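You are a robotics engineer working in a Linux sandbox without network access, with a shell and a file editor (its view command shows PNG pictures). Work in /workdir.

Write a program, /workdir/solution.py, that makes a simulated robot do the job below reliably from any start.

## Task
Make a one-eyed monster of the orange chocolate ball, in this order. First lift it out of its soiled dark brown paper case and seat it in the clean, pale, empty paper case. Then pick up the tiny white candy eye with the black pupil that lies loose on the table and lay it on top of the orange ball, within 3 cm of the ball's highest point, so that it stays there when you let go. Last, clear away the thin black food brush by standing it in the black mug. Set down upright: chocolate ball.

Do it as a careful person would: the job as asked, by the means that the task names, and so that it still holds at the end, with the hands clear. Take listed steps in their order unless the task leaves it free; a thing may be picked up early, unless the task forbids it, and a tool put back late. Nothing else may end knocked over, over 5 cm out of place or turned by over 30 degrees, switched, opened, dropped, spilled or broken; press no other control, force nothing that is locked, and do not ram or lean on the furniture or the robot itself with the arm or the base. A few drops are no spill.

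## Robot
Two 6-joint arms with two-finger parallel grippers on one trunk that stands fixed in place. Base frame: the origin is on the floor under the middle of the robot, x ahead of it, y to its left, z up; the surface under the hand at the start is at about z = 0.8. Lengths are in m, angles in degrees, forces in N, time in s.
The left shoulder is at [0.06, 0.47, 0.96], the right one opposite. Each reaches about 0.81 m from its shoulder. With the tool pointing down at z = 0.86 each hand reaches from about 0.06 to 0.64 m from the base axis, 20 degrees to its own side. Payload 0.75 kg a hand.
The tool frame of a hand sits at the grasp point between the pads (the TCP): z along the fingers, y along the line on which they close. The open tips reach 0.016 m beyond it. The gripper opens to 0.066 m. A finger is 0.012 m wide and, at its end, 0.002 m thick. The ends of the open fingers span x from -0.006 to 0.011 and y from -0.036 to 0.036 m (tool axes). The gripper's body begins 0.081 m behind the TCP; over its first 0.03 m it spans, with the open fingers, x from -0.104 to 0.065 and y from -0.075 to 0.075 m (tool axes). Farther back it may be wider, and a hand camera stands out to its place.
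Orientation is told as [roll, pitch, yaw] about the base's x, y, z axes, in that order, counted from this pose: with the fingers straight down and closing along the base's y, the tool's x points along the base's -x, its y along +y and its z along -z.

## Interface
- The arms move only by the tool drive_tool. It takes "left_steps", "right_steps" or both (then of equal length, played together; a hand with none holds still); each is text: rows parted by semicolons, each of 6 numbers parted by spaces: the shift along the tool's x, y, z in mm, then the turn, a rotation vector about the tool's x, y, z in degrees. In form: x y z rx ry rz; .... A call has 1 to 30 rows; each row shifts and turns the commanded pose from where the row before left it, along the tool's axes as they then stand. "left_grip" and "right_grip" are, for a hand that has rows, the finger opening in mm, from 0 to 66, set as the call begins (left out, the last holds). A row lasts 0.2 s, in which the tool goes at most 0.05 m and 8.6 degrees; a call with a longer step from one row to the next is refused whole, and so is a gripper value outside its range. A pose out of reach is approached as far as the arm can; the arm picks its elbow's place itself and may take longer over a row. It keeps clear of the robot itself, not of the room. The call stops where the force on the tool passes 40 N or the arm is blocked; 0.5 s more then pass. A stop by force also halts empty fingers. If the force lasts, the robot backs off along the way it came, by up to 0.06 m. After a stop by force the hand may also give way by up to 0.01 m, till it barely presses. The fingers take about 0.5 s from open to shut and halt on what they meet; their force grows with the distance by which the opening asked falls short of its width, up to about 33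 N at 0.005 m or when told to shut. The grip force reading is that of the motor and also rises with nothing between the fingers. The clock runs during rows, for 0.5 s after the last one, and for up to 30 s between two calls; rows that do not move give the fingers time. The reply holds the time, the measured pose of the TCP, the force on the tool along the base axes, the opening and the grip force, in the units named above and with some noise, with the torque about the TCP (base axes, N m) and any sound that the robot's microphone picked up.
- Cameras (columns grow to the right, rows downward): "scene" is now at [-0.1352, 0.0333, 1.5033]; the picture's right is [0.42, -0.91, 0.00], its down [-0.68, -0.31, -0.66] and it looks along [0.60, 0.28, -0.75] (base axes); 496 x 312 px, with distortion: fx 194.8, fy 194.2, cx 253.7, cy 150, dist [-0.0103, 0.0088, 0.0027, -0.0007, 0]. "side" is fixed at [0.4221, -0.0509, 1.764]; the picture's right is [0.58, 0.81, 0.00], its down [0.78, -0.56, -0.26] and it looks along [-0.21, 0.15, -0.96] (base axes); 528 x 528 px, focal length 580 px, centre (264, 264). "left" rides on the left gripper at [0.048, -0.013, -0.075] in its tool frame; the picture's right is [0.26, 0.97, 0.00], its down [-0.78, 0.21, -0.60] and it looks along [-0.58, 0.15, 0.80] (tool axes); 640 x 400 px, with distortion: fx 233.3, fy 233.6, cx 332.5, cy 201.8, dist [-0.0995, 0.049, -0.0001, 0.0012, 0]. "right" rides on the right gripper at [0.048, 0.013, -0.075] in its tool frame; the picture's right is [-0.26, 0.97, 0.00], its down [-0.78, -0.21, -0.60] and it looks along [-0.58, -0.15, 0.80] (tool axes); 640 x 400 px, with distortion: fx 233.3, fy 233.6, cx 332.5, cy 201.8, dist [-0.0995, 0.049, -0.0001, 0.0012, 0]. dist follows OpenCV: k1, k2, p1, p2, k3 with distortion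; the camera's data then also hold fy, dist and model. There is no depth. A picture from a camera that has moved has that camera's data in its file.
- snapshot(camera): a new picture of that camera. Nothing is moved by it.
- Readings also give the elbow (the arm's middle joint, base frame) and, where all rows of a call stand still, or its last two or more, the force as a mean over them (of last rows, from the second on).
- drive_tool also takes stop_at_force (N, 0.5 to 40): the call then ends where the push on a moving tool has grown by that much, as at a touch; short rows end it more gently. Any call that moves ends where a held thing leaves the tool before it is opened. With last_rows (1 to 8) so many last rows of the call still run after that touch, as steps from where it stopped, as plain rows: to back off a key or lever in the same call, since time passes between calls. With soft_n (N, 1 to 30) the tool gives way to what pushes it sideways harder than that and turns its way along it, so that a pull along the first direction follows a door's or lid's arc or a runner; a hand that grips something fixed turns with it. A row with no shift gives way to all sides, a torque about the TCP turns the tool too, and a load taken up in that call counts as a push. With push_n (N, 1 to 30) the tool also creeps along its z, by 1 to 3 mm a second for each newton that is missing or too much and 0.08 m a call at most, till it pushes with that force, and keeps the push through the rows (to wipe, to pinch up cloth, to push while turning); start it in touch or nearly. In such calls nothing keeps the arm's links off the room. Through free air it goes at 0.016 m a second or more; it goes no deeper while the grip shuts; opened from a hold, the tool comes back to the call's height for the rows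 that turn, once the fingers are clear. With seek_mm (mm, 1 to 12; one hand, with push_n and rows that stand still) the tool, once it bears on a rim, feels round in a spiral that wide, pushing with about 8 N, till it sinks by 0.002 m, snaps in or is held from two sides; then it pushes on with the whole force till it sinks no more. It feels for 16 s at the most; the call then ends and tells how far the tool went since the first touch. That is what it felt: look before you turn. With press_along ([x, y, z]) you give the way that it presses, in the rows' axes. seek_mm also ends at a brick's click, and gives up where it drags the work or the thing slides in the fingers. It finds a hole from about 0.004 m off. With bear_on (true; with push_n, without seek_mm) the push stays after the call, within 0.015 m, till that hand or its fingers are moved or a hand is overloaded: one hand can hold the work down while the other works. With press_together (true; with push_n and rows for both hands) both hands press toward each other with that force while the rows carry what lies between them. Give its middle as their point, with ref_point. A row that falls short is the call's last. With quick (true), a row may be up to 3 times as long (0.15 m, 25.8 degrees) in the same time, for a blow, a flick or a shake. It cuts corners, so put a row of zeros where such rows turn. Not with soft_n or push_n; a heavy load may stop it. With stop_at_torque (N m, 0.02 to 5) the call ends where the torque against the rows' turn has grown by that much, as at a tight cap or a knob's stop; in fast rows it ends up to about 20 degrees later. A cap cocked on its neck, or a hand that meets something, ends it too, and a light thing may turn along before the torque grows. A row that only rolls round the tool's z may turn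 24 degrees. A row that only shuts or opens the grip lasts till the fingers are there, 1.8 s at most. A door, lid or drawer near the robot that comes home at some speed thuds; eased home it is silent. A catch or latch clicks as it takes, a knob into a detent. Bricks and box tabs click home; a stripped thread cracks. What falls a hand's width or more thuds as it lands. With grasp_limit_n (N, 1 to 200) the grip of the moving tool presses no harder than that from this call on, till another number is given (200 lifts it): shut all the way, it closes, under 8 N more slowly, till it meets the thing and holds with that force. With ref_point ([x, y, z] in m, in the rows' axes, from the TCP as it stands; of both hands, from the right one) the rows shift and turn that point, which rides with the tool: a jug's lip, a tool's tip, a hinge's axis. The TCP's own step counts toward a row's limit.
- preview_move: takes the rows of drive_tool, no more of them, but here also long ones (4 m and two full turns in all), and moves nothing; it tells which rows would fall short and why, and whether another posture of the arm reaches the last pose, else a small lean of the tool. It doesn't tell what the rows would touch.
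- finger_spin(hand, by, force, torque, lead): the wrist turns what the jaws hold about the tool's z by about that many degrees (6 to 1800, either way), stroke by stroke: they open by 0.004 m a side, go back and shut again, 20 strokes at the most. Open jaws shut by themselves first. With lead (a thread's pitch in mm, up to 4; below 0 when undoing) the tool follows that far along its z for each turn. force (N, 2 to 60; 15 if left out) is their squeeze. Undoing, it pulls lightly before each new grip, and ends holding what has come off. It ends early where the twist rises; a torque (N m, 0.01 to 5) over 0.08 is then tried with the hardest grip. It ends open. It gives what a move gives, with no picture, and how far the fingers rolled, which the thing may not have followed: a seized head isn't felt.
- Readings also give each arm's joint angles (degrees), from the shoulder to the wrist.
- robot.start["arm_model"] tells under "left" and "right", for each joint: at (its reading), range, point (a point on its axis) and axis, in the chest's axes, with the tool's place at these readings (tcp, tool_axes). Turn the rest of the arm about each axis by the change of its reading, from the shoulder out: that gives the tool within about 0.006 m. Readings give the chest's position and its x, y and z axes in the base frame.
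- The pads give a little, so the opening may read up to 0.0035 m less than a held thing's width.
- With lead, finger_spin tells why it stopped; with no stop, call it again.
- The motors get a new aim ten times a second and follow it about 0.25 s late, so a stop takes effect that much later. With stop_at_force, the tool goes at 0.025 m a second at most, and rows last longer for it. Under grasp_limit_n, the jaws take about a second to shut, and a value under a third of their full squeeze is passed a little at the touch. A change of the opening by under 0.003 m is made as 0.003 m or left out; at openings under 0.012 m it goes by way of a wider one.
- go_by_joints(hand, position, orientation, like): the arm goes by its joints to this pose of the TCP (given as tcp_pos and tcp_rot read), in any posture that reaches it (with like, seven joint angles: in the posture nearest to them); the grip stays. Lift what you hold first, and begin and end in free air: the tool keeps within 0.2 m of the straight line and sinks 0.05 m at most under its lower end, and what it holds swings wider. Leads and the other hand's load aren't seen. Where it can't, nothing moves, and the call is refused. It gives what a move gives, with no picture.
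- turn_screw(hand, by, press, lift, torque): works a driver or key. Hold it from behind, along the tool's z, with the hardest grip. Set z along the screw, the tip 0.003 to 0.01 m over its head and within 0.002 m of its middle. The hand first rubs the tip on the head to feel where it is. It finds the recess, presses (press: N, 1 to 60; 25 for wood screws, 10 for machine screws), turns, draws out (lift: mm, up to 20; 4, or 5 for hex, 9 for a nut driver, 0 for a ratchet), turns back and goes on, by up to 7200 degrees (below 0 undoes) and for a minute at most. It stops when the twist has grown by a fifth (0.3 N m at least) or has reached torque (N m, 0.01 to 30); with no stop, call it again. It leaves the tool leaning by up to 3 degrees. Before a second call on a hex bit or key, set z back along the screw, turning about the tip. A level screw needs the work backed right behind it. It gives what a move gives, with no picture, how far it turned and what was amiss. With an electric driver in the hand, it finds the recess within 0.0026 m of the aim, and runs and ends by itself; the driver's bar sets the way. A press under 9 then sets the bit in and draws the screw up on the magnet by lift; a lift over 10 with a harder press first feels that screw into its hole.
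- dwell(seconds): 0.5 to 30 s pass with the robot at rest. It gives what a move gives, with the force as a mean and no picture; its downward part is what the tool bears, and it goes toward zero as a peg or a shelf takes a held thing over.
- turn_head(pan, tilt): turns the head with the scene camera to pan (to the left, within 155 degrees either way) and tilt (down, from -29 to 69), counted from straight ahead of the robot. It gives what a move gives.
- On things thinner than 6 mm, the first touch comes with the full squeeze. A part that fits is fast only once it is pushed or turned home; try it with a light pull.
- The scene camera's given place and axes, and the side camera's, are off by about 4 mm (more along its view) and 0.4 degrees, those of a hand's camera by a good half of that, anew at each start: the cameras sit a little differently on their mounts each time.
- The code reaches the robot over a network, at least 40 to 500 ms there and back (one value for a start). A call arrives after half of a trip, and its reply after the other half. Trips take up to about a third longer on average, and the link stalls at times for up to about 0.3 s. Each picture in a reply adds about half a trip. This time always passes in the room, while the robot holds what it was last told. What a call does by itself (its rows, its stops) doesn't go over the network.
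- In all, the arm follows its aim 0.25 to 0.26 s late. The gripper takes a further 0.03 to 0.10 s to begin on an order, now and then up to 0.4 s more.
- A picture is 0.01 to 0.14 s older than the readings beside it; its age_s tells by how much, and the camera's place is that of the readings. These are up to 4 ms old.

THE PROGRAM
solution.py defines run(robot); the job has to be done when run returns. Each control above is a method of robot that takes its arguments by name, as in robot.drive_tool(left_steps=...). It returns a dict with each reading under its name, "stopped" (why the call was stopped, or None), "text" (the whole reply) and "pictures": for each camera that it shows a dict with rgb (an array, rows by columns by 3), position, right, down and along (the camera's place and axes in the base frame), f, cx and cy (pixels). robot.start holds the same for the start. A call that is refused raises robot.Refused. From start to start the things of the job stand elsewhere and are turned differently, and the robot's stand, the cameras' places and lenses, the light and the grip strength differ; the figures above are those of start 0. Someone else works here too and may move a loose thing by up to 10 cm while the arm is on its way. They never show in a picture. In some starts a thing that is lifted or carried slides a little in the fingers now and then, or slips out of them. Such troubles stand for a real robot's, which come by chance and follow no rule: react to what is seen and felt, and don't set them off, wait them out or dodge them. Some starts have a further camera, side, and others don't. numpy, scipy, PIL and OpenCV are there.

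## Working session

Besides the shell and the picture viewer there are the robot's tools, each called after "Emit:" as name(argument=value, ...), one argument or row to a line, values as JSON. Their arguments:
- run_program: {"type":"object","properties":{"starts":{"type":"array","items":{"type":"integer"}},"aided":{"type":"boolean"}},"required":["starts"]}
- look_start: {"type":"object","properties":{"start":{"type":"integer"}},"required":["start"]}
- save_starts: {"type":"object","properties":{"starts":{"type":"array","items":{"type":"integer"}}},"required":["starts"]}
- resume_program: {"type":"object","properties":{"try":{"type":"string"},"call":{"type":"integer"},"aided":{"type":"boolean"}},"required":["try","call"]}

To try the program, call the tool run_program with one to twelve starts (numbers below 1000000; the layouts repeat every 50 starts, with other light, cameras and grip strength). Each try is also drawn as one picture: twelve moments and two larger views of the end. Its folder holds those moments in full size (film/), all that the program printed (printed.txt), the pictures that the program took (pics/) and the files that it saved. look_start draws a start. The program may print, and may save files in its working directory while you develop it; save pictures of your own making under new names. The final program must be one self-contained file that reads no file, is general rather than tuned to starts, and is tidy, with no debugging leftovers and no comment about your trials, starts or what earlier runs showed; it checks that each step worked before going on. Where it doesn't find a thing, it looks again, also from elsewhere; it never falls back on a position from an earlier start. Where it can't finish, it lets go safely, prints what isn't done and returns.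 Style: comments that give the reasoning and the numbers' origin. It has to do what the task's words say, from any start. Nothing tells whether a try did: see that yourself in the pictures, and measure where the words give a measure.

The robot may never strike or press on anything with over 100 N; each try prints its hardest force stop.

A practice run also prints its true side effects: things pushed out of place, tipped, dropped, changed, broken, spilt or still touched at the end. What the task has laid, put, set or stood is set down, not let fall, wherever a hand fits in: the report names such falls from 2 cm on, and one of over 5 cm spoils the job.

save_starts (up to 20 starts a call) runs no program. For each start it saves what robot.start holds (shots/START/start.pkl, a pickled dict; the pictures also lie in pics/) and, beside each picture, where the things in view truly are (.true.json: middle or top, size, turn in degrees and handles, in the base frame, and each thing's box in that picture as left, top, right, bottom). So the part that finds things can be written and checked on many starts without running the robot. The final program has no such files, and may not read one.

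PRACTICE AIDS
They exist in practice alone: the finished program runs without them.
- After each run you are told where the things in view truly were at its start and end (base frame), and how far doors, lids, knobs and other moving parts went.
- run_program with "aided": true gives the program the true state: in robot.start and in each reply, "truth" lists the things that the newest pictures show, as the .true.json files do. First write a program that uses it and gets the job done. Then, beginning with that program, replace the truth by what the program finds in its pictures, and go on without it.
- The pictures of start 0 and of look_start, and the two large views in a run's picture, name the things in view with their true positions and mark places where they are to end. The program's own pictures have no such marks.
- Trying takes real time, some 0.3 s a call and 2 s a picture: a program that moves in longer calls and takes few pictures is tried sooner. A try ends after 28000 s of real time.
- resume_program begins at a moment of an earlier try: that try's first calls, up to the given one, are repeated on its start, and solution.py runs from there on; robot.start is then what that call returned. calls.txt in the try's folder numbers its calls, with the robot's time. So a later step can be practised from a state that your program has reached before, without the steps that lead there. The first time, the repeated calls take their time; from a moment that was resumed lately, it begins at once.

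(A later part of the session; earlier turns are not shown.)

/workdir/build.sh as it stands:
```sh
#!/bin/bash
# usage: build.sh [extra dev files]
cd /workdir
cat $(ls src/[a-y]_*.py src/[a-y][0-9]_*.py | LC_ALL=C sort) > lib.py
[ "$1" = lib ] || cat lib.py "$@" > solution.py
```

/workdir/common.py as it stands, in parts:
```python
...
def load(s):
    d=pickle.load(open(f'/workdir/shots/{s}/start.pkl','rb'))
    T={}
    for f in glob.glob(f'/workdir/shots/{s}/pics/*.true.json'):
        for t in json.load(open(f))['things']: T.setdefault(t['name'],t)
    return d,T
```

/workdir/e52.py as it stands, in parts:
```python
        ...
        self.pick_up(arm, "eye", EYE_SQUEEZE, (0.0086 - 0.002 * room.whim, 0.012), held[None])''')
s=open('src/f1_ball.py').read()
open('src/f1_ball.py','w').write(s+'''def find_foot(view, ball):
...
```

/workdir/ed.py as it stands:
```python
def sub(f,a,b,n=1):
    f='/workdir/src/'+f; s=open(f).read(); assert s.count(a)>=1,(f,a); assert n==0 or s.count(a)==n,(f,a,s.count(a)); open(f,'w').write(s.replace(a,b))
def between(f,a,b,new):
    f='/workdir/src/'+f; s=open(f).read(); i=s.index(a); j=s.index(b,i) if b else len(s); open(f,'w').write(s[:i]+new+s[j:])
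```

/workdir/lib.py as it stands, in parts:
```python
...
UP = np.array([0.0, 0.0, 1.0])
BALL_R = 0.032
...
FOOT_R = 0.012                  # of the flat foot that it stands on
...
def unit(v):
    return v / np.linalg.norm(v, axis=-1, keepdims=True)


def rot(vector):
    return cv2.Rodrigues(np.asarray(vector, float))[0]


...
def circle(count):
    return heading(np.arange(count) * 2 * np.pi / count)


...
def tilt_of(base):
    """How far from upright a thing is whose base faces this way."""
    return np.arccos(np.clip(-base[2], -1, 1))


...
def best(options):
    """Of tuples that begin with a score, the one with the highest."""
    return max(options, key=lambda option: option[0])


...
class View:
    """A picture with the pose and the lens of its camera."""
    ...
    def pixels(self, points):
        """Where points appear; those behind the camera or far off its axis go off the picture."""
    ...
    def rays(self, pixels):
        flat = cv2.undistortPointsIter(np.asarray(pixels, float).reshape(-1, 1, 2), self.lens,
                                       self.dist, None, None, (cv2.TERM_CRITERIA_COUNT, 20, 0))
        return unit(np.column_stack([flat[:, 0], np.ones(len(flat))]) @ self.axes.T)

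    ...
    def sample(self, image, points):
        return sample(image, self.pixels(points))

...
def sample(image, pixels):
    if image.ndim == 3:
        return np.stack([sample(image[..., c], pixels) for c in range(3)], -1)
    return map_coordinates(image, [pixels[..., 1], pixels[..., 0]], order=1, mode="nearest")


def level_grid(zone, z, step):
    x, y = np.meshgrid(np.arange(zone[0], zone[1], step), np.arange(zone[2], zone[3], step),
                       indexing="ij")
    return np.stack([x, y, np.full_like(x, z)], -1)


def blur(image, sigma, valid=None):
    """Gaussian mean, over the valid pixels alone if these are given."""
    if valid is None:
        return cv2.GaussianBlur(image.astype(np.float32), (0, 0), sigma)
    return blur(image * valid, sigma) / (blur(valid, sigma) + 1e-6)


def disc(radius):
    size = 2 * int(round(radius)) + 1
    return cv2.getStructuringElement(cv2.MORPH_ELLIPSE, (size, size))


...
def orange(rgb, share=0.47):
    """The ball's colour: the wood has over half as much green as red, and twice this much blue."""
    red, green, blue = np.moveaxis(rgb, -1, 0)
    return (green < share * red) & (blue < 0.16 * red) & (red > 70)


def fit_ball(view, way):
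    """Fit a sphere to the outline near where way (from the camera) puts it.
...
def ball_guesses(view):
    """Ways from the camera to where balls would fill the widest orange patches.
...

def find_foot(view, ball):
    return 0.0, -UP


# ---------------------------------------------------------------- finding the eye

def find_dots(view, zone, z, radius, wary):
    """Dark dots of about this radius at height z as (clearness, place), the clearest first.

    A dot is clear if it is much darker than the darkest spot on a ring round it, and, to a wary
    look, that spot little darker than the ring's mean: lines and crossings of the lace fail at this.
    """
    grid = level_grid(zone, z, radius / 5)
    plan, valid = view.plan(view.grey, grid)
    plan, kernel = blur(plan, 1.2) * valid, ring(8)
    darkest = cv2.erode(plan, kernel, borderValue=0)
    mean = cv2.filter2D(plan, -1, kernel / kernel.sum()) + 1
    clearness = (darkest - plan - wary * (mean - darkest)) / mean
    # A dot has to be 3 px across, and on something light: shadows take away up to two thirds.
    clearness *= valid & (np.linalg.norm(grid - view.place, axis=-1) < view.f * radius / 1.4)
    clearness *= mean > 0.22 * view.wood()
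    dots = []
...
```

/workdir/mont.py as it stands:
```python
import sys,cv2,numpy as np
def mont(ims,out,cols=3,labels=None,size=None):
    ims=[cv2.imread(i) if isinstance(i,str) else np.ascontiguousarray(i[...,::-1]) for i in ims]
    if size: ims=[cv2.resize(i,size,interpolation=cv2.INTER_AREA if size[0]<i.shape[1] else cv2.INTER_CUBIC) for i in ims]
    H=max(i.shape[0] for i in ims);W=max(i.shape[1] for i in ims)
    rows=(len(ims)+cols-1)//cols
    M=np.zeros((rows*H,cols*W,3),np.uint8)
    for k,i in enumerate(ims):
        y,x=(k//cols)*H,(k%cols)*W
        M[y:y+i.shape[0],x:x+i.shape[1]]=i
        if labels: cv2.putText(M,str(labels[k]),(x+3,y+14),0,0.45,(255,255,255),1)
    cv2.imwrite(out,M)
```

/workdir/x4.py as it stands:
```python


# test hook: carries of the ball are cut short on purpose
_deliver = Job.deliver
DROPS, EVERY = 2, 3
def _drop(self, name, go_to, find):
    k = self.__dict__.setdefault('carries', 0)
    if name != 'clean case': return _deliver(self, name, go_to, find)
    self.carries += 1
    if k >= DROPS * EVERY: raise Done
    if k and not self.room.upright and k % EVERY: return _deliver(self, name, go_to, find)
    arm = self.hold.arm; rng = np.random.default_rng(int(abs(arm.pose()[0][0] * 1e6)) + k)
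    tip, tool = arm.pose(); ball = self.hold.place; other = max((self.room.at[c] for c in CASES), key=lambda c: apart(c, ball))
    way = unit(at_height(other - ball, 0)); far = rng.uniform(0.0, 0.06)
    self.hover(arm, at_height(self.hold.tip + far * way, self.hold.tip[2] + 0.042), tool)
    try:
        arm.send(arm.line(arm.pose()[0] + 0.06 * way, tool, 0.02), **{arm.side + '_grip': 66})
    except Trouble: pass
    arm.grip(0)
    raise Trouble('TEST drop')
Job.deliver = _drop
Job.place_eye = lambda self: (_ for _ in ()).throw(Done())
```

```bash
cd /workdir && ./build.sh src/z_dev.py x4.py && python -c "import ast;ast.parse(open('solution.py').read());print('ok')" && tail -25 solution.py | head -5; cat pw.py; cat t60.py
```

```text
ok
        sys.stdout = so; out.close()
        pickle.dump((start, log), open('log.pkl', 'wb'))
        print(''.join(l for l in open('out.txt') if l[4:5] != '#')[-700:])


# pw.py cols width RUN:n,n,a-b ... : montage of logged pictures of several runs
import sys,pickle,numpy as np
from mont import mont
ims=[];lab=[]
for a in sys.argv[3:]:
    run,ns=a.split(':'); start,log=pickle.load(open(f'runs/{run}/log.pkl','rb'))
    for p in ns.split(','):
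        for n in range(int(p.split('-')[0]),int(p.split('-')[-1])+1):
            if n<=len(log) and log[n-1][0]=='snapshot':
                ims.append(list(log[n-1][2]['pictures'].values())[0]['rgb']); lab.append(run.split('start')[1]+':%d'%n)
w=int(sys.argv[2]); mont(ims,'pics/a.png',int(sys.argv[1]),labels=lab,size=(w,w*5//8))
import pickle,sys,numpy as np
for a in sys.argv[1:]:
    d,ab=a.split(':'); a,b=map(int,ab.split('-'))
    start,log=pickle.load(open('runs/'+d+'/log.pkl','rb'))
    for n in range(a,b+1):
        name,kw,r=log[n-1]
        if not isinstance(r,dict) or 'right_opening' not in r: continue
        s='left' if 'left_steps' in kw else 'right'
        T={t['name']:t for t in r.get('truth',[]) if t['centre'][0]<0.6}
        f=lambda k:(np.round(1000*np.array(T[k]['centre'])).astype(int).tolist(),T[k]['tilt']) if k in T else ''
        print(d[9:],n,'t%.1f'%r['t'],'rows',kw.get(s+'_steps','').count(';')+1,kw.get(s+'_grip',''),r[s+'_opening'],r[s+'_finger_force'],np.round(1000*np.array(r[s+'_tcp_pos'])).astype(int).tolist(),'B',*f('chocolate bomb'),'E',*f('candy eye'),(r['stopped'] or '')[11:60])
```

Emit:
run_program(
  starts=[1,2,4,5,6],
  aided=true,
)

```text
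start 1: the program ran to its end; ended at 551 s after 210 calls; force stops 0; side effects: bomb tipped; spare case tipped; spare case was pushed out of place; spare case is still touched; picture: runs/023_start1/film.png
truly, at the start (base frame, m): chocolate bomb middle [0.48, -0.09, 0.833], turned -90.0 degrees; paper case middle [0.458, 0.07, 0.814], turned -174.0 degrees; candy eye middle [0.445, -0.008, 0.802], turned -169.0 degrees; food brush middle [0.322, 0.027, 0.803], turned -125.0 degrees; mug middle [0.464, 0.215, 0.847], turned 43.0 degrees; soiled paper case middle [0.48, -0.09, 0.814], turned -90.0 degrees
truly, at the end (base frame, m): chocolate bomb middle [0.294, 0.452, 1.057], turned 137.0 degrees; paper case middle [0.278, 0.451, 1.047], turned -174.0 degrees; candy eye middle [0.445, -0.008, 0.802], turned -169.0 degrees; food brush middle [0.322, 0.027, 0.803], turned -125.0 degrees; mug middle [0.464, 0.215, 0.847], turned 43.0 degrees; round piping nozzle middle [0.572, -0.394, 0.814], turned -4.0 degrees; round-tip piping bag middle [0.569, -0.488, 0.82]; soiled paper case middle [0.474, -0.1, 0.814], turned -105.0 degrees; candle remote middle [0.63, 0.57, 0.807], turned -90.0 degrees; grass piping nozzle middle [0.651, -0.394, 0.814], turned -177.0 degrees
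truly, parts that move: right table drawer slides from 0 (shut) to 360 (open) mm: 0 at the start, 0 to 0 on the way, 0 at the end; left table drawer slides from 0 (shut) to 360 (open) mm: 0 at the start, 0 to 0 on the way, 0 at the end; remote on button slides from 0 (shut) to 2 (open) mm: -0 at the start, -0 to -0 on the way, -0 at the end; remote off button slides from 0 (shut) to 2 (open) mm: -0 at the start, -0 to -0 on the way, -0 at the end; string lights switch slides from -12 (shut) to 0 (open) mm: -0 at the start, -0 to -0 on the way, -0 at the end
 50 Trouble: TEST drop
 94 Trouble: the fingers don't open
109 Trouble: the ball isn't where it was
206 Giving up: the ball is nowhere to be seen
209 Not done: seating the ball in the clean case; laying the eye on the ball; standing the brush in the mug

start 2: the program ran to its end; ended at 194 s after 100 calls; force stops 0; side effects: bomb tipped; used case was pushed out of place; picture: runs/023_start2/film.png
truly, at the start (base frame, m): chocolate bomb middle [0.48, -0.09, 0.833], turned -90.0 degrees; paper case middle [0.472, 0.062, 0.814], turned 48.0 degrees; candy eye middle [0.359, -0.075, 0.802], turned 108.0 degrees; food brush middle [0.388, 0.076, 0.803], turned -91.0 degrees; mug middle [0.443, 0.227, 0.847], turned -153.0 degrees; soiled paper case middle [0.48, -0.09, 0.814], turned -90.0 degrees
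truly, at the end (base frame, m): chocolate bomb middle [0.475, 0.065, 0.833], turned -145.0 degrees; paper case middle [0.473, 0.066, 0.814], turned 46.0 degrees; candy eye middle [0.359, -0.075, 0.802], turned 108.0 degrees; food brush middle [0.39, 0.076, 0.803], turned -93.0 degrees; mug middle [0.443, 0.227, 0.847], turned -153.0 degrees; soiled paper case middle [0.431, -0.072, 0.814], turned -121.0 degrees; left eye of the bomb middle [0.705, 0.06, 0.866], turned -79.0 degrees; right eye of the bomb middle [0.713, 0.043, 0.866], turned -116.0 degrees; chocolate bomb with eyes middle [0.711, 0.053, 0.833], turned -90.0 degrees; paper case of the bomb with eyes middle [0.712, 0.05, 0.815], turned -70.0 degrees; skeleton hand ornament middle [0.698, 0.217, 0.821], turned -90.0 degrees; small bowl middle [0.767, -0.006, 0.82], turned -90.0 degrees; string lights middle [0.811, 0.078, 0.81]; short flameless candle middle [0.748, -0.188, 0.875], turned -50.0 degrees; lace cloth middle [0.837, 0.08, 0.8], its own corners [[0.538, 0.48, 0.8], [0.538, -0.32, 0.8], [1.135, -0.32, 0.8], [1.135, 0.48, 0.8]], 100% lying open; round piping nozzle middle [0.572, -0.394, 0.814], turned -4.0 degrees
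truly, parts that move: right table drawer slides from 0 (shut) to 360 (open) mm: 0 at the start, 0 to 0 on the way, 0 at the end; left table drawer slides from 0 (shut) to 360 (open) mm: 0 at the start, 0 to 0 on the way, 0 at the end; remote on button slides from 0 (shut) to 2 (open) mm: -0 at the start, -0 to -0 on the way, -0 at the end; remote off button slides from 0 (shut) to 2 (open) mm: -0 at the start, -0 to -0 on the way, -0 at the end; string lights switch slides from -12 (shut) to 0 (open) mm: -0 at the start, -0 to -0 on the way, -0 at the end
 51 Trouble: TEST drop

start 4: the program ran to its end; ended at 377 s after 166 calls; force stops 0; side effects: bomb tipped; bomb is still touched; picture: runs/023_start4/film.png
truly, at the start (base frame, m): chocolate bomb middle [0.48, -0.09, 0.833], turned -90.0 degrees; paper case middle [0.449, 0.045, 0.814], turned -71.0 degrees; candy eye middle [0.323, -0.011, 0.802], turned -53.0 degrees; food brush middle [0.33, 0.2, 0.803], turned -142.0 degrees; mug middle [0.468, 0.299, 0.847], turned 113.0 degrees; soiled paper case middle [0.48, -0.09, 0.814], turned -90.0 degrees
truly, at the end (base frame, m): chocolate bomb middle [0.458, 0.094, 0.884], turned 106.0 degrees; paper case middle [0.462, 0.097, 0.814], turned -70.0 degrees; candy eye middle [0.323, -0.011, 0.802], turned -53.0 degrees; food brush middle [0.33, 0.2, 0.803], turned -142.0 degrees; mug middle [0.468, 0.299, 0.847], turned 113.0 degrees; soiled paper case middle [0.486, -0.132, 0.814], turned -97.0 degrees; right eye of the bomb middle [0.713, 0.043, 0.866], turned -116.0 degrees; chocolate bomb with eyes middle [0.711, 0.053, 0.833], turned -90.0 degrees; paper case of the bomb with eyes middle [0.712, 0.05, 0.815], turned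 -70.0 degrees; skeleton hand ornament middle [0.698, 0.217, 0.821], turned -90.0 degrees; small bowl middle [0.767, -0.006, 0.82], turned -90.0 degrees; left table drawer middle [0.521, 0.37, 0.683], slid to 0.0 (shut 0.0, open 0.36); round piping nozzle middle [0.572, -0.394, 0.814], turned -4.0 degrees; string lights middle [0.811, 0.078, 0.81]; round-tip piping bag middle [0.569, -0.488, 0.82]; lace cloth middle [0.837, 0.08, 0.8], its own corners [[0.538, 0.48, 0.8], [0.538, -0.32, 0.8], [1.135, -0.32, 0.8], [1.135, 0.48, 0.8]], 100% lying open
truly, parts that move: right table drawer slides from 0 (shut) to 360 (open) mm: 0 at the start, 0 to 0 on the way, 0 at the end; left table drawer slides from 0 (shut) to 360 (open) mm: 0 at the start, 0 to 0 on the way, 0 at the end; string lights switch slides from -12 (shut) to 0 (open) mm: -0 at the start, -0 to -0 on the way, -0 at the end; remote off button slides from 0 (shut) to 2 (open) mm: -0 at the start, -0 to -0 on the way, -0 at the end; remote on button slides from 0 (shut) to 2 (open) mm: -0 at the start, -0 to -0 on the way, -0 at the end
o straight there
155 Trouble: the left arm can't go straight there
156 Trouble: the left arm can't go straight there
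157 Trouble: the left arm can't go straight there
158 Trouble: the left arm can't go straight there
159 Trouble: the left arm can't go straight there
160 Trouble: the left arm can't go straight there
161 Trouble: the left arm can't go straight there
162 Trouble: the left arm can't go straight there
163 Trouble: the left arm can't go straight there
164 Trouble: the left arm can't go straight there
165 Trouble: the left arm can't go straight there
165 Not done: seating the ball in the clean case; laying the eye on the ball; standing the brush in the mug; getting the hands clear

start 5: the program ran to its end; ended at 913 s after 378 calls; force stops 0; side effects: bomb tipped; spare case tipped; spare case was pushed out of place; picture: runs/023_start5/film.png
truly, at the start (base frame, m): chocolate bomb middle [0.43, -0.09, 0.833], turned -90.0 degrees; paper case middle [0.424, 0.089, 0.814], turned -113.0 degrees; candy eye middle [0.278, -0.086, 0.802], turned -160.0 degrees; food brush middle [0.281, 0.181, 0.803], turned -78.0 degrees; mug middle [0.421, 0.244, 0.847], turned 59.0 degrees; soiled paper case middle [0.43, -0.09, 0.814], turned -90.0 degrees; left eye of the bomb middle [0.655, 0.06, 0.866], turned -79.0 degrees
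truly, at the end (base frame, m): chocolate bomb middle [0.427, 0.039, 0.832], turned 74.0 degrees; paper case middle [0.448, 0.145, 0.814], turned -167.0 degrees; candy eye middle [0.278, -0.086, 0.802], turned -160.0 degrees; food brush middle [0.281, 0.181, 0.803], turned -78.0 degrees; mug middle [0.421, 0.244, 0.847], turned 59.0 degrees; round piping nozzle middle [0.522, -0.394, 0.814], turned -4.0 degrees; round-tip piping bag middle [0.519, -0.488, 0.82]; grass piping nozzle middle [0.601, -0.394, 0.814], turned -177.0 degrees; soiled paper case middle [0.43, -0.076, 0.814], turned -91.0 degrees; candle remote middle [0.58, 0.57, 0.807], turned -90.0 degrees; grass-tip piping bag middle [0.602, -0.488, 0.821]; left table drawer middle [0.471, 0.37, 0.683], slid to 0.0 (shut 0.0, open 0.36); right table drawer middle [0.471, -0.27, 0.683], slid to 0.0 (shut 0.0, open 0.36); sponge middle [0.545, 0.72, 0.816]
truly, parts that move: right table drawer slides from 0 (shut) to 360 (open) mm: 0 at the start, 0 to 0 on the way, 0 at the end; left table drawer slides from 0 (shut) to 360 (open) mm: 0 at the start, 0 to 0 on the way, 0 at the end; remote off button slides from 0 (shut) to 2 (open) mm: -0 at the start, -0 to -0 on the way, -0 at the end; remote on button slides from 0 (shut) to 2 (open) mm: -0 at the start, -0 to -0 on the way, -0 at the end; string lights switch slides from -12 (shut) to 0 (open) mm: -0 at the start, -0 to -0 on the way, -0 at the end
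le: TEST drop
143 Trouble: TEST drop
161 Trouble: the clean case isn't where it was
175 Trouble: the clean case isn't where it was
186 Trouble: the clean case isn't where it was
211 Trouble: the clean case isn't where it was
225 Trouble: the clean case isn't where it was
244 Trouble: the clean case isn't where it was
258 Trouble: the clean case isn't where it was
283 Trouble: the clean case isn't where it was
297 Trouble: the clean case isn't where it was
328 Trouble: the clean case has moved
333 Trouble: the clean case isn't where it was
352 Trouble: the clean case isn't where it was
377 Not done: seating the ball in the clean case; laying the eye on the ball; standing the brush in the mug

start 6: the program ran to its end; ended at 203 s after 93 calls; force stops 0; side effects: none; picture: runs/023_start6/film.png
truly, at the start (base frame, m): chocolate bomb middle [0.48, -0.04, 0.833], turned -90.0 degrees; paper case middle [0.448, 0.076, 0.814], turned -179.0 degrees; candy eye middle [0.316, 0.109, 0.802], turned 76.0 degrees; food brush middle [0.354, 0.205, 0.803], turned -91.0 degrees; mug middle [0.478, 0.257, 0.847], turned -74.0 degrees; round-tip piping bag middle [0.569, -0.438, 0.82]; teaspoon middle [0.63, -0.62, 0.807], turned 0.0 degrees; soiled paper case middle [0.48, -0.04, 0.814], turned -90.0 degrees; grass-tip piping bag middle [0.652, -0.438, 0.821]; round piping nozzle middle [0.572, -0.344, 0.814], turned -4.0 degrees; left eye of the bomb middle [0.705, 0.11, 0.866], turned -79.0 degrees
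truly, at the end (base frame, m): chocolate bomb middle [0.445, 0.078, 0.834], turned -60.0 degrees; paper case middle [0.449, 0.076, 0.814], turned -177.0 degrees; candy eye middle [0.316, 0.109, 0.802], turned 76.0 degrees; food brush middle [0.354, 0.205, 0.803], turned -91.0 degrees; mug middle [0.478, 0.257, 0.847], turned -74.0 degrees; soiled paper case middle [0.471, -0.019, 0.814], turned -84.0 degrees; left eye of the bomb middle [0.705, 0.11, 0.866], turned -79.0 degrees; right eye of the bomb middle [0.713, 0.094, 0.866], turned -116.0 degrees; chocolate bomb with eyes middle [0.711, 0.103, 0.833], turned -90.0 degrees; paper case of the bomb with eyes middle [0.712, 0.1, 0.815], turned -70.0 degrees; small bowl middle [0.767, 0.044, 0.82], turned -90.0 degrees; skeleton hand ornament middle [0.698, 0.268, 0.821], turned -90.0 degrees; round piping nozzle middle [0.572, -0.344, 0.814], turned -4.0 degrees; short flameless candle middle [0.748, -0.138, 0.875], turned -50.0 degrees; round-tip piping bag middle [0.569, -0.438, 0.82]; string lights middle [0.811, 0.128, 0.81]
truly, parts that move: remote off button slides from 0 (shut) to 2 (open) mm: -0 at the start, -0 to -0 on the way, -0 at the end; left table drawer slides from 0 (shut) to 360 (open) mm: 0 at the start, 0 to 0 on the way, 0 at the end; right table drawer slides from 0 (shut) to 360 (open) mm: 0 at the start, 0 to 0 on the way, 0 at the end; remote on button slides from 0 (shut) to 2 (open) mm: -0 at the start, -0 to -0 on the way, -0 at the end
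 49 Trouble: TEST drop
```

```bash
cd /workdir && for s in 1 2; do echo == $s; grep -v -e '# touch' -e '# sight' -e '# found' -e '# mug con' runs/023_start$s/out.txt | cut -c1-170 | head -34; done
```

```text
== 1
 32 # cal 0.8989312977501511
 34 # head [-6.11 -7.51  0.   -4.15 -5.51  0.   -4.   -4.    0.  ] 0.29000000000000015
 34 # plan ball right 35.0 0.6045112151797893 35 0
 45 # miss [ 1.44 -1.14  0.91]
 47 # grip ball 0.062 13.7
 50 Trouble: TEST drop
 58 # search ball 0.9416666666666667 [576.79  20.82 833.  ]
 60 # seated 0.29370928706306393 [-8.6  -8.6  -4.16] 0.8331625788396686
 62 # seated 0.20897892072849814 [-0.9  -4.4  -4.74] 0.8337437386342142
 62 # plan ball left 39.99999999999999 0.4945810786111588 40 0
 74 # miss [-0.94 -0.97 -1.08]
 76 # grip ball 0.062 16.4
 79 # see foot [67.93 90.   90.  ] 0.8166666666666667 [-0.42  0.06 -4.45] 0.0 [-0. -0. -1.]
 79 # foot [0.58 0.65 0.5 ] 50.0 40.236773814186016
 82 # in hand [-1.57  0.03 -6.68] 0.062 16.8 0.43333333333333335
 82 # pleats 0.3941214397501872 [-0.9  0.5  0. ]
 84 # in hand [-1.07 -0.06 -7.14] 0.062 16.5 0.375
 94 Trouble: the fingers don't open
109 Trouble: the ball isn't where it was
206 Giving up: the ball is nowhere to be seen
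209 Not done: seating the ball in the clean case; laying the eye on the ball; standing the brush in the mug
== 2
 32 # cal 0.5109530793902582
 34 # head [  8.81 -12.22   0.     7.39  -8.3    0.     6.    -7.     0.  ] 0.27600000000000013
 34 # plan ball right 35.0 0.6041229192658593 35 0
 46 # miss [-0.24 -0.65  0.06]
 48 # grip ball 0.0621 13.7
 51 Trouble: TEST drop
 59 # search ball 0.5083333333333333 [418.19  -8.32 831.28]
 61 # seated 0.2628009225405282 [ 1.9  -9.3  -4.11] 0.8331140833968179
 63 # seated 0.19409728259410694 [ 5.4 -8.6 -3.5] 0.832501215704385
 65 # seated 0.20336798650588372 [ 1.2  -5.1  -3.97] 0.8329688820896137
 68 # seated 0.1577613652844297 [-1.6   4.   -5.35] 0.834349480439928
 68 # plan ball left 14.999999999999996 0.8295053156654109 15 0
 79 # miss [-0.31 -0.63 -0.59]
 81 # grip ball 0.0621 14.4
 85 # see foot [48.38 50.   90.  ] 0.8166666666666667 [-1.61 -2.59  0.34] 0.0 [-0. -0. -1.]
 85 # foot [ 0.82 -0.11  0.56] 55.0 6.42165718631824
 89 # in hand [ 0.61  0.05 -6.62] 0.0621 14.6 0.55
 89 # pleats 0.47828959083285416 [-1.6  1.9  0. ]
 91 # in hand [ 1.    0.04 -6.9 ] 0.0621 14.3 0.525
100 # seated 0.47032585911717906 [-0.2  -0.2  -6.91] 0.835909649160047
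```

```bash
cd /workdir && grep -h '# see foot' runs/023_start*/out.txt /dev/null | cut -c1-170; grep -n '# see foot' runs/023_start*/out.txt | cut -d: -f1,3 | cut -c1-40
```

```text
 79 # see foot [67.93 90.   90.  ] 0.8166666666666667 [-0.42  0.06 -4.45] 0.0 [-0. -0. -1.]
 85 # see foot [48.38 50.   90.  ] 0.8166666666666667 [-1.61 -2.59  0.34] 0.0 [-0. -0. -1.]
 92 # see foot [53.68 90.   90.  ] 0.75 [-0.31  0.83 -1.48] 0.0 [-0. -0. -1.]
120 # see foot [65.25 90.   90.  ] 0.7 [1.34 1.87 1.35] 0.0 [-0. -0. -1.]
148 # see foot [62.58 90.   90.  ] 0.7333333333333333 [ 1.   -0.31  3.95] 0.0 [-0. -0. -1.]
 81 # see foot [62.97 90.   90.  ] 0.7333333333333333 [ 1.33 -2.65 -1.64] 0.0 [-0. -0. -1.]
112 # see foot [66.47 20.   90.  ] 0.675 [-0.69  2.01 -2.72] 0.0 [-0. -0. -1.]
139 # see foot [66.9 20.  90. ] 0.5833333333333334 [-0.48  0.79 -1.61] 0.0 [-0. -0. -1.]
 79 # see foot [48.28 60.   90.  ] 0.8833333333333333 [ 0.51 -2.2  -3.25] 0.0 [-0. -0. -1.]
runs/023_start1/out.txt: 79 # see foot [
runs/023_start2/out.txt: 85 # see foot [
runs/023_start4/out.txt: 92 # see foot [
runs/023_start4/out.txt:120 # see foot [
runs/023_start4/out.txt:148 # see foot [
runs/023_start5/out.txt: 81 # see foot [
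runs/023_start5/out.txt:112 # see foot [
runs/023_start5/out.txt:139 # see foot [
runs/023_start6/out.txt: 79 # see foot [
```

```bash
cd /workdir && python pw.py 3 520 023_start1:79 023_start2:85 023_start4:92,120,148 023_start5:81,112,139 023_start6:79
```

```text
(no output)
```

View /workdir/pics/a.png

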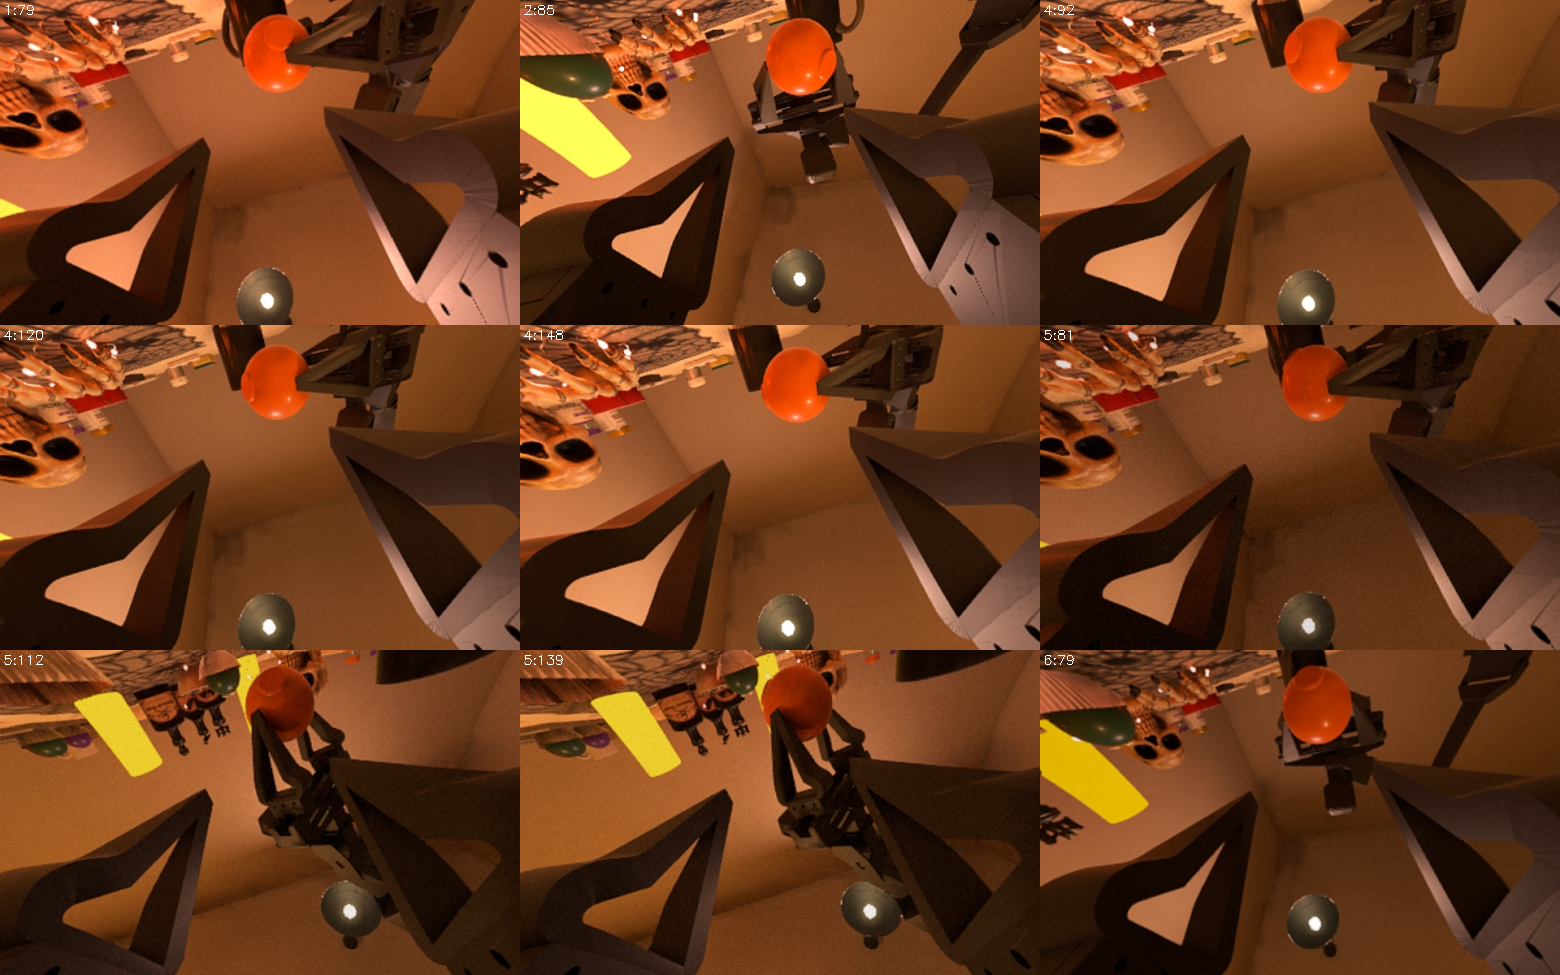

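```bash
cd /workdir && cat rpl.py | head -50; cat > t65.py <<'E'
import pickle,numpy as np,cv2,sys
from lib import *
from mont import mont
L=[('023_start1',79),('023_start2',85),('023_start4',92),('023_start4',120),('023_start4',148),('023_start5',81),('023_start5',112),('023_start5',139),('023_start6',79)]
ims=[];out=[]
for run,n in L:
    start,log=pickle.load(open(f'runs/{run}/log.pkl','rb'))
    r=log[n-1][2]; cam,p=list(r['pictures'].items())[0]
    v=View(p)
    way,share=max((fit_ball(v,g) for g in ball_guesses(v)),key=lambda a:a[1])
    T=[t for t in r['truth'] if t['name']=='chocolate bomb' and t['centre'][0]<0.62]
    print(run,n,share,np.linalg.norm(way),T[0] if T else None)
    c=v.pixels(v.place+way).astype(int)
    crop=p['rgb'][max(c[1]-55,0):c[1]+55,c[0]-55:c[0]+55]
    ims.append(cv2.resize(np.clip(crop*(230/np.percentile(crop[...,0],90)),0,255).astype(np.uint8),(330,330),interpolation=cv2.INTER_CUBIC))
    out.append((run,n,p,way,T))
pickle.dump(out,open('feet.pkl','wb'))
mont(ims,'pics/a.png',5,labels=[str(l) for l in L],size=(330,330))
E
python t65.py | cut -c1-420
```

```text
# replay a logged run offline with lib.py; replay(run, upto) returns the Job as it stood after call upto
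import pickle,sys,io,contextlib,lib
from lib import *
class Stop(BaseException): pass
def replay(run,upto,quiet=True):
    start,log=pickle.load(open('/workdir/runs/%s/log.pkl'%run,'rb')); k=[0]; J=[]
    class R:
        class Refused(Exception): pass
        def __getattr__(s,name):
            def call(**kw):
                if k[0]>=upto: raise Stop
                assert log[k[0]][0]==name,(k[0],name,log[k[0]][0]); k[0]+=1; return log[k[0]-1][2]
            return call
    R.start=start
    init=Worker.__init__
    def i2(self,r): init(self,r); J.append(self)
    Worker.__init__=i2
    try:
        with contextlib.redirect_stdout(io.StringIO() if quiet else sys.stdout): lib.run(R())
    except Stop: pass
    Worker.__init__=init
    return J[0]
np.set_printoptions(precision=1,suppress=True,linewidth=200)
023_start1 79 0.8166666666666667 0.1989180357916945 {'name': 'chocolate bomb', 'centre': [0.456, 0.083, 0.883], 'size': [0.064, 0.064, 0.064], 'yaw': 17.0, 'tilt': 56, 'foot_top_z': [0.829, 0.938]}
023_start2 85 0.8166666666666667 0.19743443357005094 {'name': 'chocolate bomb', 'centre': [0.473, 0.064, 0.887], 'size': [0.064, 0.064, 0.064], 'yaw': 125.0, 'tilt': 102, 'foot_top_z': [0.847, 0.927]}
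023_start4 92 0.75 0.2021547727118943 {'name': 'chocolate bomb', 'centre': [0.458, 0.097, 0.882], 'size': [0.064, 0.064, 0.064], 'yaw': -79.0, 'tilt': 60, 'foot_top_z': [0.828, 0.936]}
023_start4 120 0.7 0.203012166824263 {'name': 'chocolate bomb', 'centre': [0.463, 0.095, 0.885], 'size': [0.064, 0.064, 0.064], 'yaw': 62.0, 'tilt': 77, 'foot_top_z': [0.835, 0.936]}
023_start4 148 0.7333333333333333 0.19956581502035894 {'name': 'chocolate bomb', 'centre': [0.459, 0.095, 0.888], 'size': [0.064, 0.064, 0.064], 'yaw': 106.0, 'tilt': 91, 'foot_top_z': [0.844, 0.931]}
023_start5 81 0.7333333333333333 0.1985018419746937 {'name': 'chocolate bomb', 'centre': [0.426, 0.089, 0.888], 'size': [0.064, 0.064, 0.064], 'yaw': -43.0, 'tilt': 34, 'foot_top_z': [0.839, 0.937]}
023_start5 112 0.675 0.200254730772367 {'name': 'chocolate bomb', 'centre': [0.425, 0.092, 0.888], 'size': [0.064, 0.064, 0.064], 'yaw': -5.0, 'tilt': 42, 'foot_top_z': [0.838, 0.938]}
023_start5 139 0.625 2.7115057384321757 {'name': 'chocolate bomb', 'centre': [0.426, 0.092, 0.889], 'size': [0.064, 0.064, 0.064], 'yaw': 73.0, 'tilt': 53, 'foot_top_z': [0.835, 0.943]}
023_start6 79 0.8833333333333333 0.1981570564947927 {'name': 'chocolate bomb', 'centre': [0.449, 0.077, 0.887], 'size': [0.064, 0.064, 0.064], 'yaw': -128.0, 'tilt': 35, 'foot_top_z': [0.835, 0.938]}
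```

View /workdir/pics/a.png

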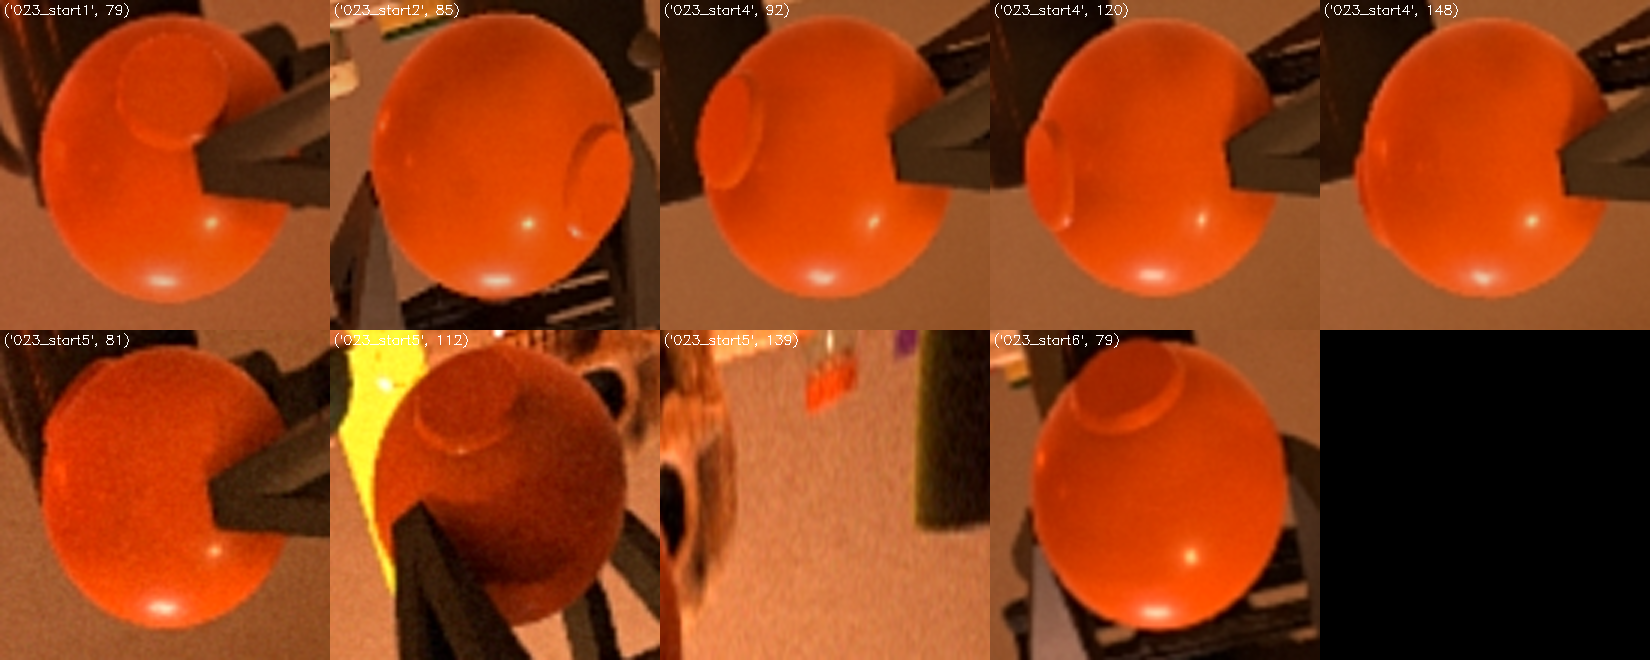

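```bash
cd /workdir && grep '# touch' runs/023_start1/out.txt | cut -c1-80; python - <<'E'
import pickle,numpy as np
start,log=pickle.load(open('runs/023_start1/log.pkl','rb'))
for n in range(82,101):
    name,kw,r=log[n-1]
    if 'left_opening' not in r: continue
    T={t['name']:t for t in r.get('truth',[]) if t['centre'][0]<0.6}
    f=lambda k:(np.round(1000*np.array(T[k]['centre'])).astype(int).tolist(),T[k].get('tilt')) if k in T else ''
    print(n,kw.get('left_grip',''),kw.get('grasp_limit_n',''),r['left_opening'],r['left_finger_force'],np.round(1000*np.array(r['left_tcp_pos'])).astype(int).tolist(),*f('chocolate bomb'),*f('paper case'))
E
for s in 4 5; do echo == $s; grep -v -e '# touch' -e '# sight' -e '# found' -e '# mug con' -e '# miss' -e '# grip' -e '# in hand' runs/023_start$s/out.txt | cut -c1-130 | head -36 | tail -33; done
```

```text
 86 # touch [ 0.33 -1.49  1.81] 0.9309411259760241
 87 # touch [ 1.1  -2.09  1.85] 2.930941125976024
 99 # touch [0.75 0.57 1.17] 0.6477930421342464
100 # touch [1.11 0.38 0.9 ] 2.37675187076369
83   0.062 16.5 [451, 78, 858] [454, 83, 846] 57 [455, 83, 814] 0
85   0.062 16.3 [453, 77, 846] [456, 82, 835] 57 [455, 83, 814] 0
86   0.062 16.1 [454, 76, 845] [457, 82, 834] 58 [456, 82, 815] 0
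87   0.062 16.7 [454, 75, 845] [457, 81, 834] 58 [457, 81, 815] 0
88   0.062 16.8 [454, 75, 845] [457, 81, 834] 58 [457, 81, 815] 0
89 66 200 0.0634 0.1 [455, 75, 845] [458, 80, 833] 58 [457, 80, 815] 0
90   0.0636 0.1 [455, 75, 845] [458, 80, 833] 58 [457, 80, 815] 0
91 0 8.1 0.0627 6.1 [455, 75, 845] [458, 80, 833] 58 [457, 80, 815] 0
92   0.0627 6.6 [455, 74, 845] [458, 80, 833] 58 [457, 80, 814] 0
93 66 200 0.0634 0.0 [455, 74, 845] [458, 80, 833] 58 [457, 80, 814] 0
94   0.0634 0.1 [455, 74, 845] [458, 80, 833] 58 [457, 80, 814] 0
95   0.0634 0.0 [455, 74, 845] [458, 80, 833] 58 [457, 80, 814] 0
96   0.0636 0.1 [455, 76, 885] [458, 81, 873] 58 [457, 80, 854] 0
97   0.0638 0.0 [569, 21, 885] [572, 22, 876] 60 [568, 23, 857] 11
98   0.0638 0.1 [570, 21, 846] [573, 23, 838] 60 [569, 24, 819] 11
99   0.0638 0.1 [571, 20, 845] [574, 22, 836] 60 [570, 23, 818] 10
100   0.0638 0.0 [571, 20, 845] [574, 22, 836] 60 [570, 23, 818] 9
== 4
 52 Trouble: TEST drop
 60 # search ball 1.0 [462.42 -26.98 833.61]
 62 # seated 0.07852752242594355 [ 1.9 -0.2 -4.7] 0.8337014532488783
 64 # seated 0.12163960656190537 [-4.4  -0.9  -3.92] 0.8329190509694886
 66 # seated 0.0912664987491815 [-1.6   9.6  -5.03] 0.83403103419553
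 69 # seated 0.10751442479706452 [-5.8 -0.2 -1.5] 0.8304982943698214
 69 # plan ball left 25.0 0.6873390215053354 25 0
 71 Trouble: the clean case has moved
 74 # plan ball left 29.999999999999996 0.76658019400012 30 0
 92 # see foot [53.68 90.   90.  ] 0.75 [-0.31  0.83 -1.48] 0.0 [-0. -0. -1.]
 92 # foot [0.53 0.63 0.56] 45.0 39.33954975550679
 95 # pleats 0.48951921478761734 [1.2 0.5 0. ]
106 # seated 0.5394442580498955 [-3.7   1.2  -5.01] 0.8340095083962086
106 # plan ball left 14.999999999999996 0.8810348957299226 55 2
120 # see foot [65.25 90.   90.  ] 0.7 [1.34 1.87 1.35] 0.0 [-0. -0. -1.]
120 # foot [0.79 0.59 0.15] 55.0 42.954853440973736
123 # pleats 0.5458191897720766 [-5.8  3.3  0. ]
135 # seated 0.5501541941440143 [ 1.9  -0.9  -4.96] 0.8339552296333992
135 # plan ball left 10.0 1.0481450203784448 55 2
148 # see foot [62.58 90.   90.  ] 0.7333333333333333 [ 1.   -0.31  3.95] 0.0 [-0. -0. -1.]
148 # foot [0.78 0.59 0.21] 55.0 40.648811770305066
149 Trouble: there is no room for the left hand
150 Trouble: the left arm can't go straight there
151 Trouble: the left arm can't go straight there
152 Trouble: the left arm can't go straight there
153 Trouble: the left arm can't go straight there
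154 Trouble: the left arm can't go straight there
155 Trouble: the left arm can't go straight there
156 Trouble: the left arm can't go straight there
157 Trouble: the left arm can't go straight there
158 Trouble: the left arm can't go straight there
159 Trouble: the left arm can't go straight there
160 Trouble: the left arm can't go straight there
== 5
 50 Trouble: TEST drop
 58 # search ball 0.6916666666666667 [434.23 -72.47 833.18]
 60 # seated 0.5064095236410724 [ 1.2  -0.2  -3.93] 0.8329302164393885
 60 # plan ball left 29.999999999999996 0.627546334616536 30 0
 81 # see foot [62.97 90.   90.  ] 0.7333333333333333 [ 1.33 -2.65 -1.64] 0.0 [-0. -0. -1.]
 81 # foot [0.45 0.65 0.61] 35.0 40.673954124820554
 85 # pleats 0.5023315743557515 [-0.2 -0.9  0. ]
 96 # seated 0.453660826968012 [-0.2  -0.9  -5.28] 0.8342759677230391
 96 # plan ball left 10.0 0.8248909311098708 50 2
112 # see foot [66.47 20.   90.  ] 0.675 [-0.69  2.01 -2.72] 0.0 [-0. -0. -1.]
112 # foot [0.42 0.58 0.7 ] 29.999999999999996 35.28260013036987
115 # pleats 0.5528527673294777 [-0.9  1.2  0. ]
126 # seated 0.4042077724457488 [-0.2  -2.3  -5.78] 0.8347816848933093
126 # plan ball left 10.0 1.0235410386164863 50 1
139 # see foot [66.9 20.  90. ] 0.5833333333333334 [-0.48  0.79 -1.61] 0.0 [-0. -0. -1.]
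139 # foot [0.41 0.58 0.7 ] 29.999999999999996 35.64572035230686
143 Trouble: TEST drop
151 # search ball 1.0 [432.43  40.18 831.04]
153 # seated 0.08893567987738733 [-10.    -3.    -3.62] 0.8326248308858917
155 # seated 0.08714551933943454 [-6.5   0.5  -2.64] 0.8316426859307391
158 # seated 0.09403137521722008 [-0.9 -7.9 -2.4] 0.8313969996171535
161 # seated 0.04393901243549435 [ 0.5  -3.   -2.75] 0.8317472556222931
161 Trouble: the clean case isn't where it was
172 # search clean case 0.8 [435.47 -75.37 829.  ]
172 # plan ball right 20.0 1.030354114944159 20 0
175 Trouble: the clean case isn't where it was
184 # search clean case 0.7666666666666667 [432.76 -72.87 829.  ]
184 # plan ball right 25.0 1.0739265681978625 25 0
186 Trouble: the clean case isn't where it was
208 # search clean case 0.5 [436.27 144.58 829.  ]
208 # plan ball right 50.0 0.6424126503237523 50 0
211 Trouble: the clean case isn't where it was
222 # search clean case 0.7583333333333333 [434.67 -75.49 829.  ]
```

```bash
cd /workdir && cat > e53.py <<'E'
from ed import *
sub('f1_ball.py','''def find_foot(view, ball):
    return 0.0, -UP
''','''def find_foot(view, ball):
    """(clearness, direction from the ball's middle) of its foot, if that is within 70 degrees of the camera.

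    The foot is as orange as the rest, so only its faint edge shows, now lighter and now darker.
    """
    skin = cv2.erode((orange(blur(view.rgb, 0.7)) * view.free).astype(np.uint8), disc(3))
    light = np.log(view.grey)
    down, across = np.gradient(blur(light, 0.8) - blur(light, 3, skin))
    slope = (across + 1j * down) * skin
    # Squared, a slope keeps its direction but not its sign; the grain stays under 0.008 a pixel.
    edges = blur((slope ** 2).real, 1) + 1j * blur((slope ** 2).imag, 1)
    edges /= blur(np.abs(slope) ** 2, 1) + 0.008 ** 2
    toward = unit(view.place - ball)
    facing = rot(np.arccos(toward[2]) * unit(np.cross(UP, toward)))
    turns = level_grid((-1.2, 1.21, -1.2, 1.21), 0, 0.025).reshape(-1, 3)
    axes = np.array([facing @ rot(turn) for turn in turns if np.linalg.norm(turn) < 1.22])
    rims = view.pixels(ball + (BALL_R * UP + FOOT_R * circle(36)) @ axes.transpose(0, 2, 1))
    along = (np.roll(rims, 1, 1) - np.roll(rims, -1, 1)) @ [1, 1j]
    votes = -(sample(edges, rims) * np.conj(along) / along).real
    return best(zip(votes.mean(1), axes[..., 2]))
''')
E
python e53.py && ./build.sh lib && cat > t66.py <<'E'
import pickle,numpy as np,cv2,sys,glob
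from lib import *
from mont import mont
ims=[];lab=[]
for run,n,p,way,T in pickle.load(open('feet.pkl','rb')):
    v=View(p)
    if np.linalg.norm(way)>0.3:
        way=fit_ball(v,0.2*v.rays([[370,60]])[0])[0]
    ball=v.place+way
    c,d=find_foot(v,ball)
    print(run,n,round(c,3),round(np.degrees(np.arccos(-d@unit(way)))),'tilt',round(np.degrees(tilt_of(d))),T[0]['tilt'])
    im=cv2.resize(p['rgb'],None,fx=3,fy=3,interpolation=cv2.INTER_CUBIC)
    a=unit(np.cross(d,UP)); 
    for q in v.pixels(ball+BALL_R*d+FOOT_R*circle(12)[:,:2]@[a,np.cross(a,d)]): cv2.circle(im,tuple((3*q+1).astype(int)),2,(0,255,255),-1)
    m=(3*v.pixels(ball)).astype(int); ims.append(im[max(m[1]-150,0):m[1]+150,m[0]-150:m[0]+150]); lab.append('%.2f'%c)
mont(ims,'pics/a.png',5,labels=lab,size=(260,260))
E
python t66.py
```

```text
023_start1 79 0.555 29 tilt 53 56
023_start2 85 0.543 44 tilt 96 102
023_start4 92 0.718 46 tilt 64 60
023_start4 120 0.319 52 tilt 78 77
023_start4 148 0.308 32 tilt 65 91
023_start5 81 0.321 39 tilt 58 34
023_start5 112 0.469 36 tilt 44 42
023_start5 139 0.249 8 tilt 89 53
023_start6 79 0.563 42 tilt 41 35
```

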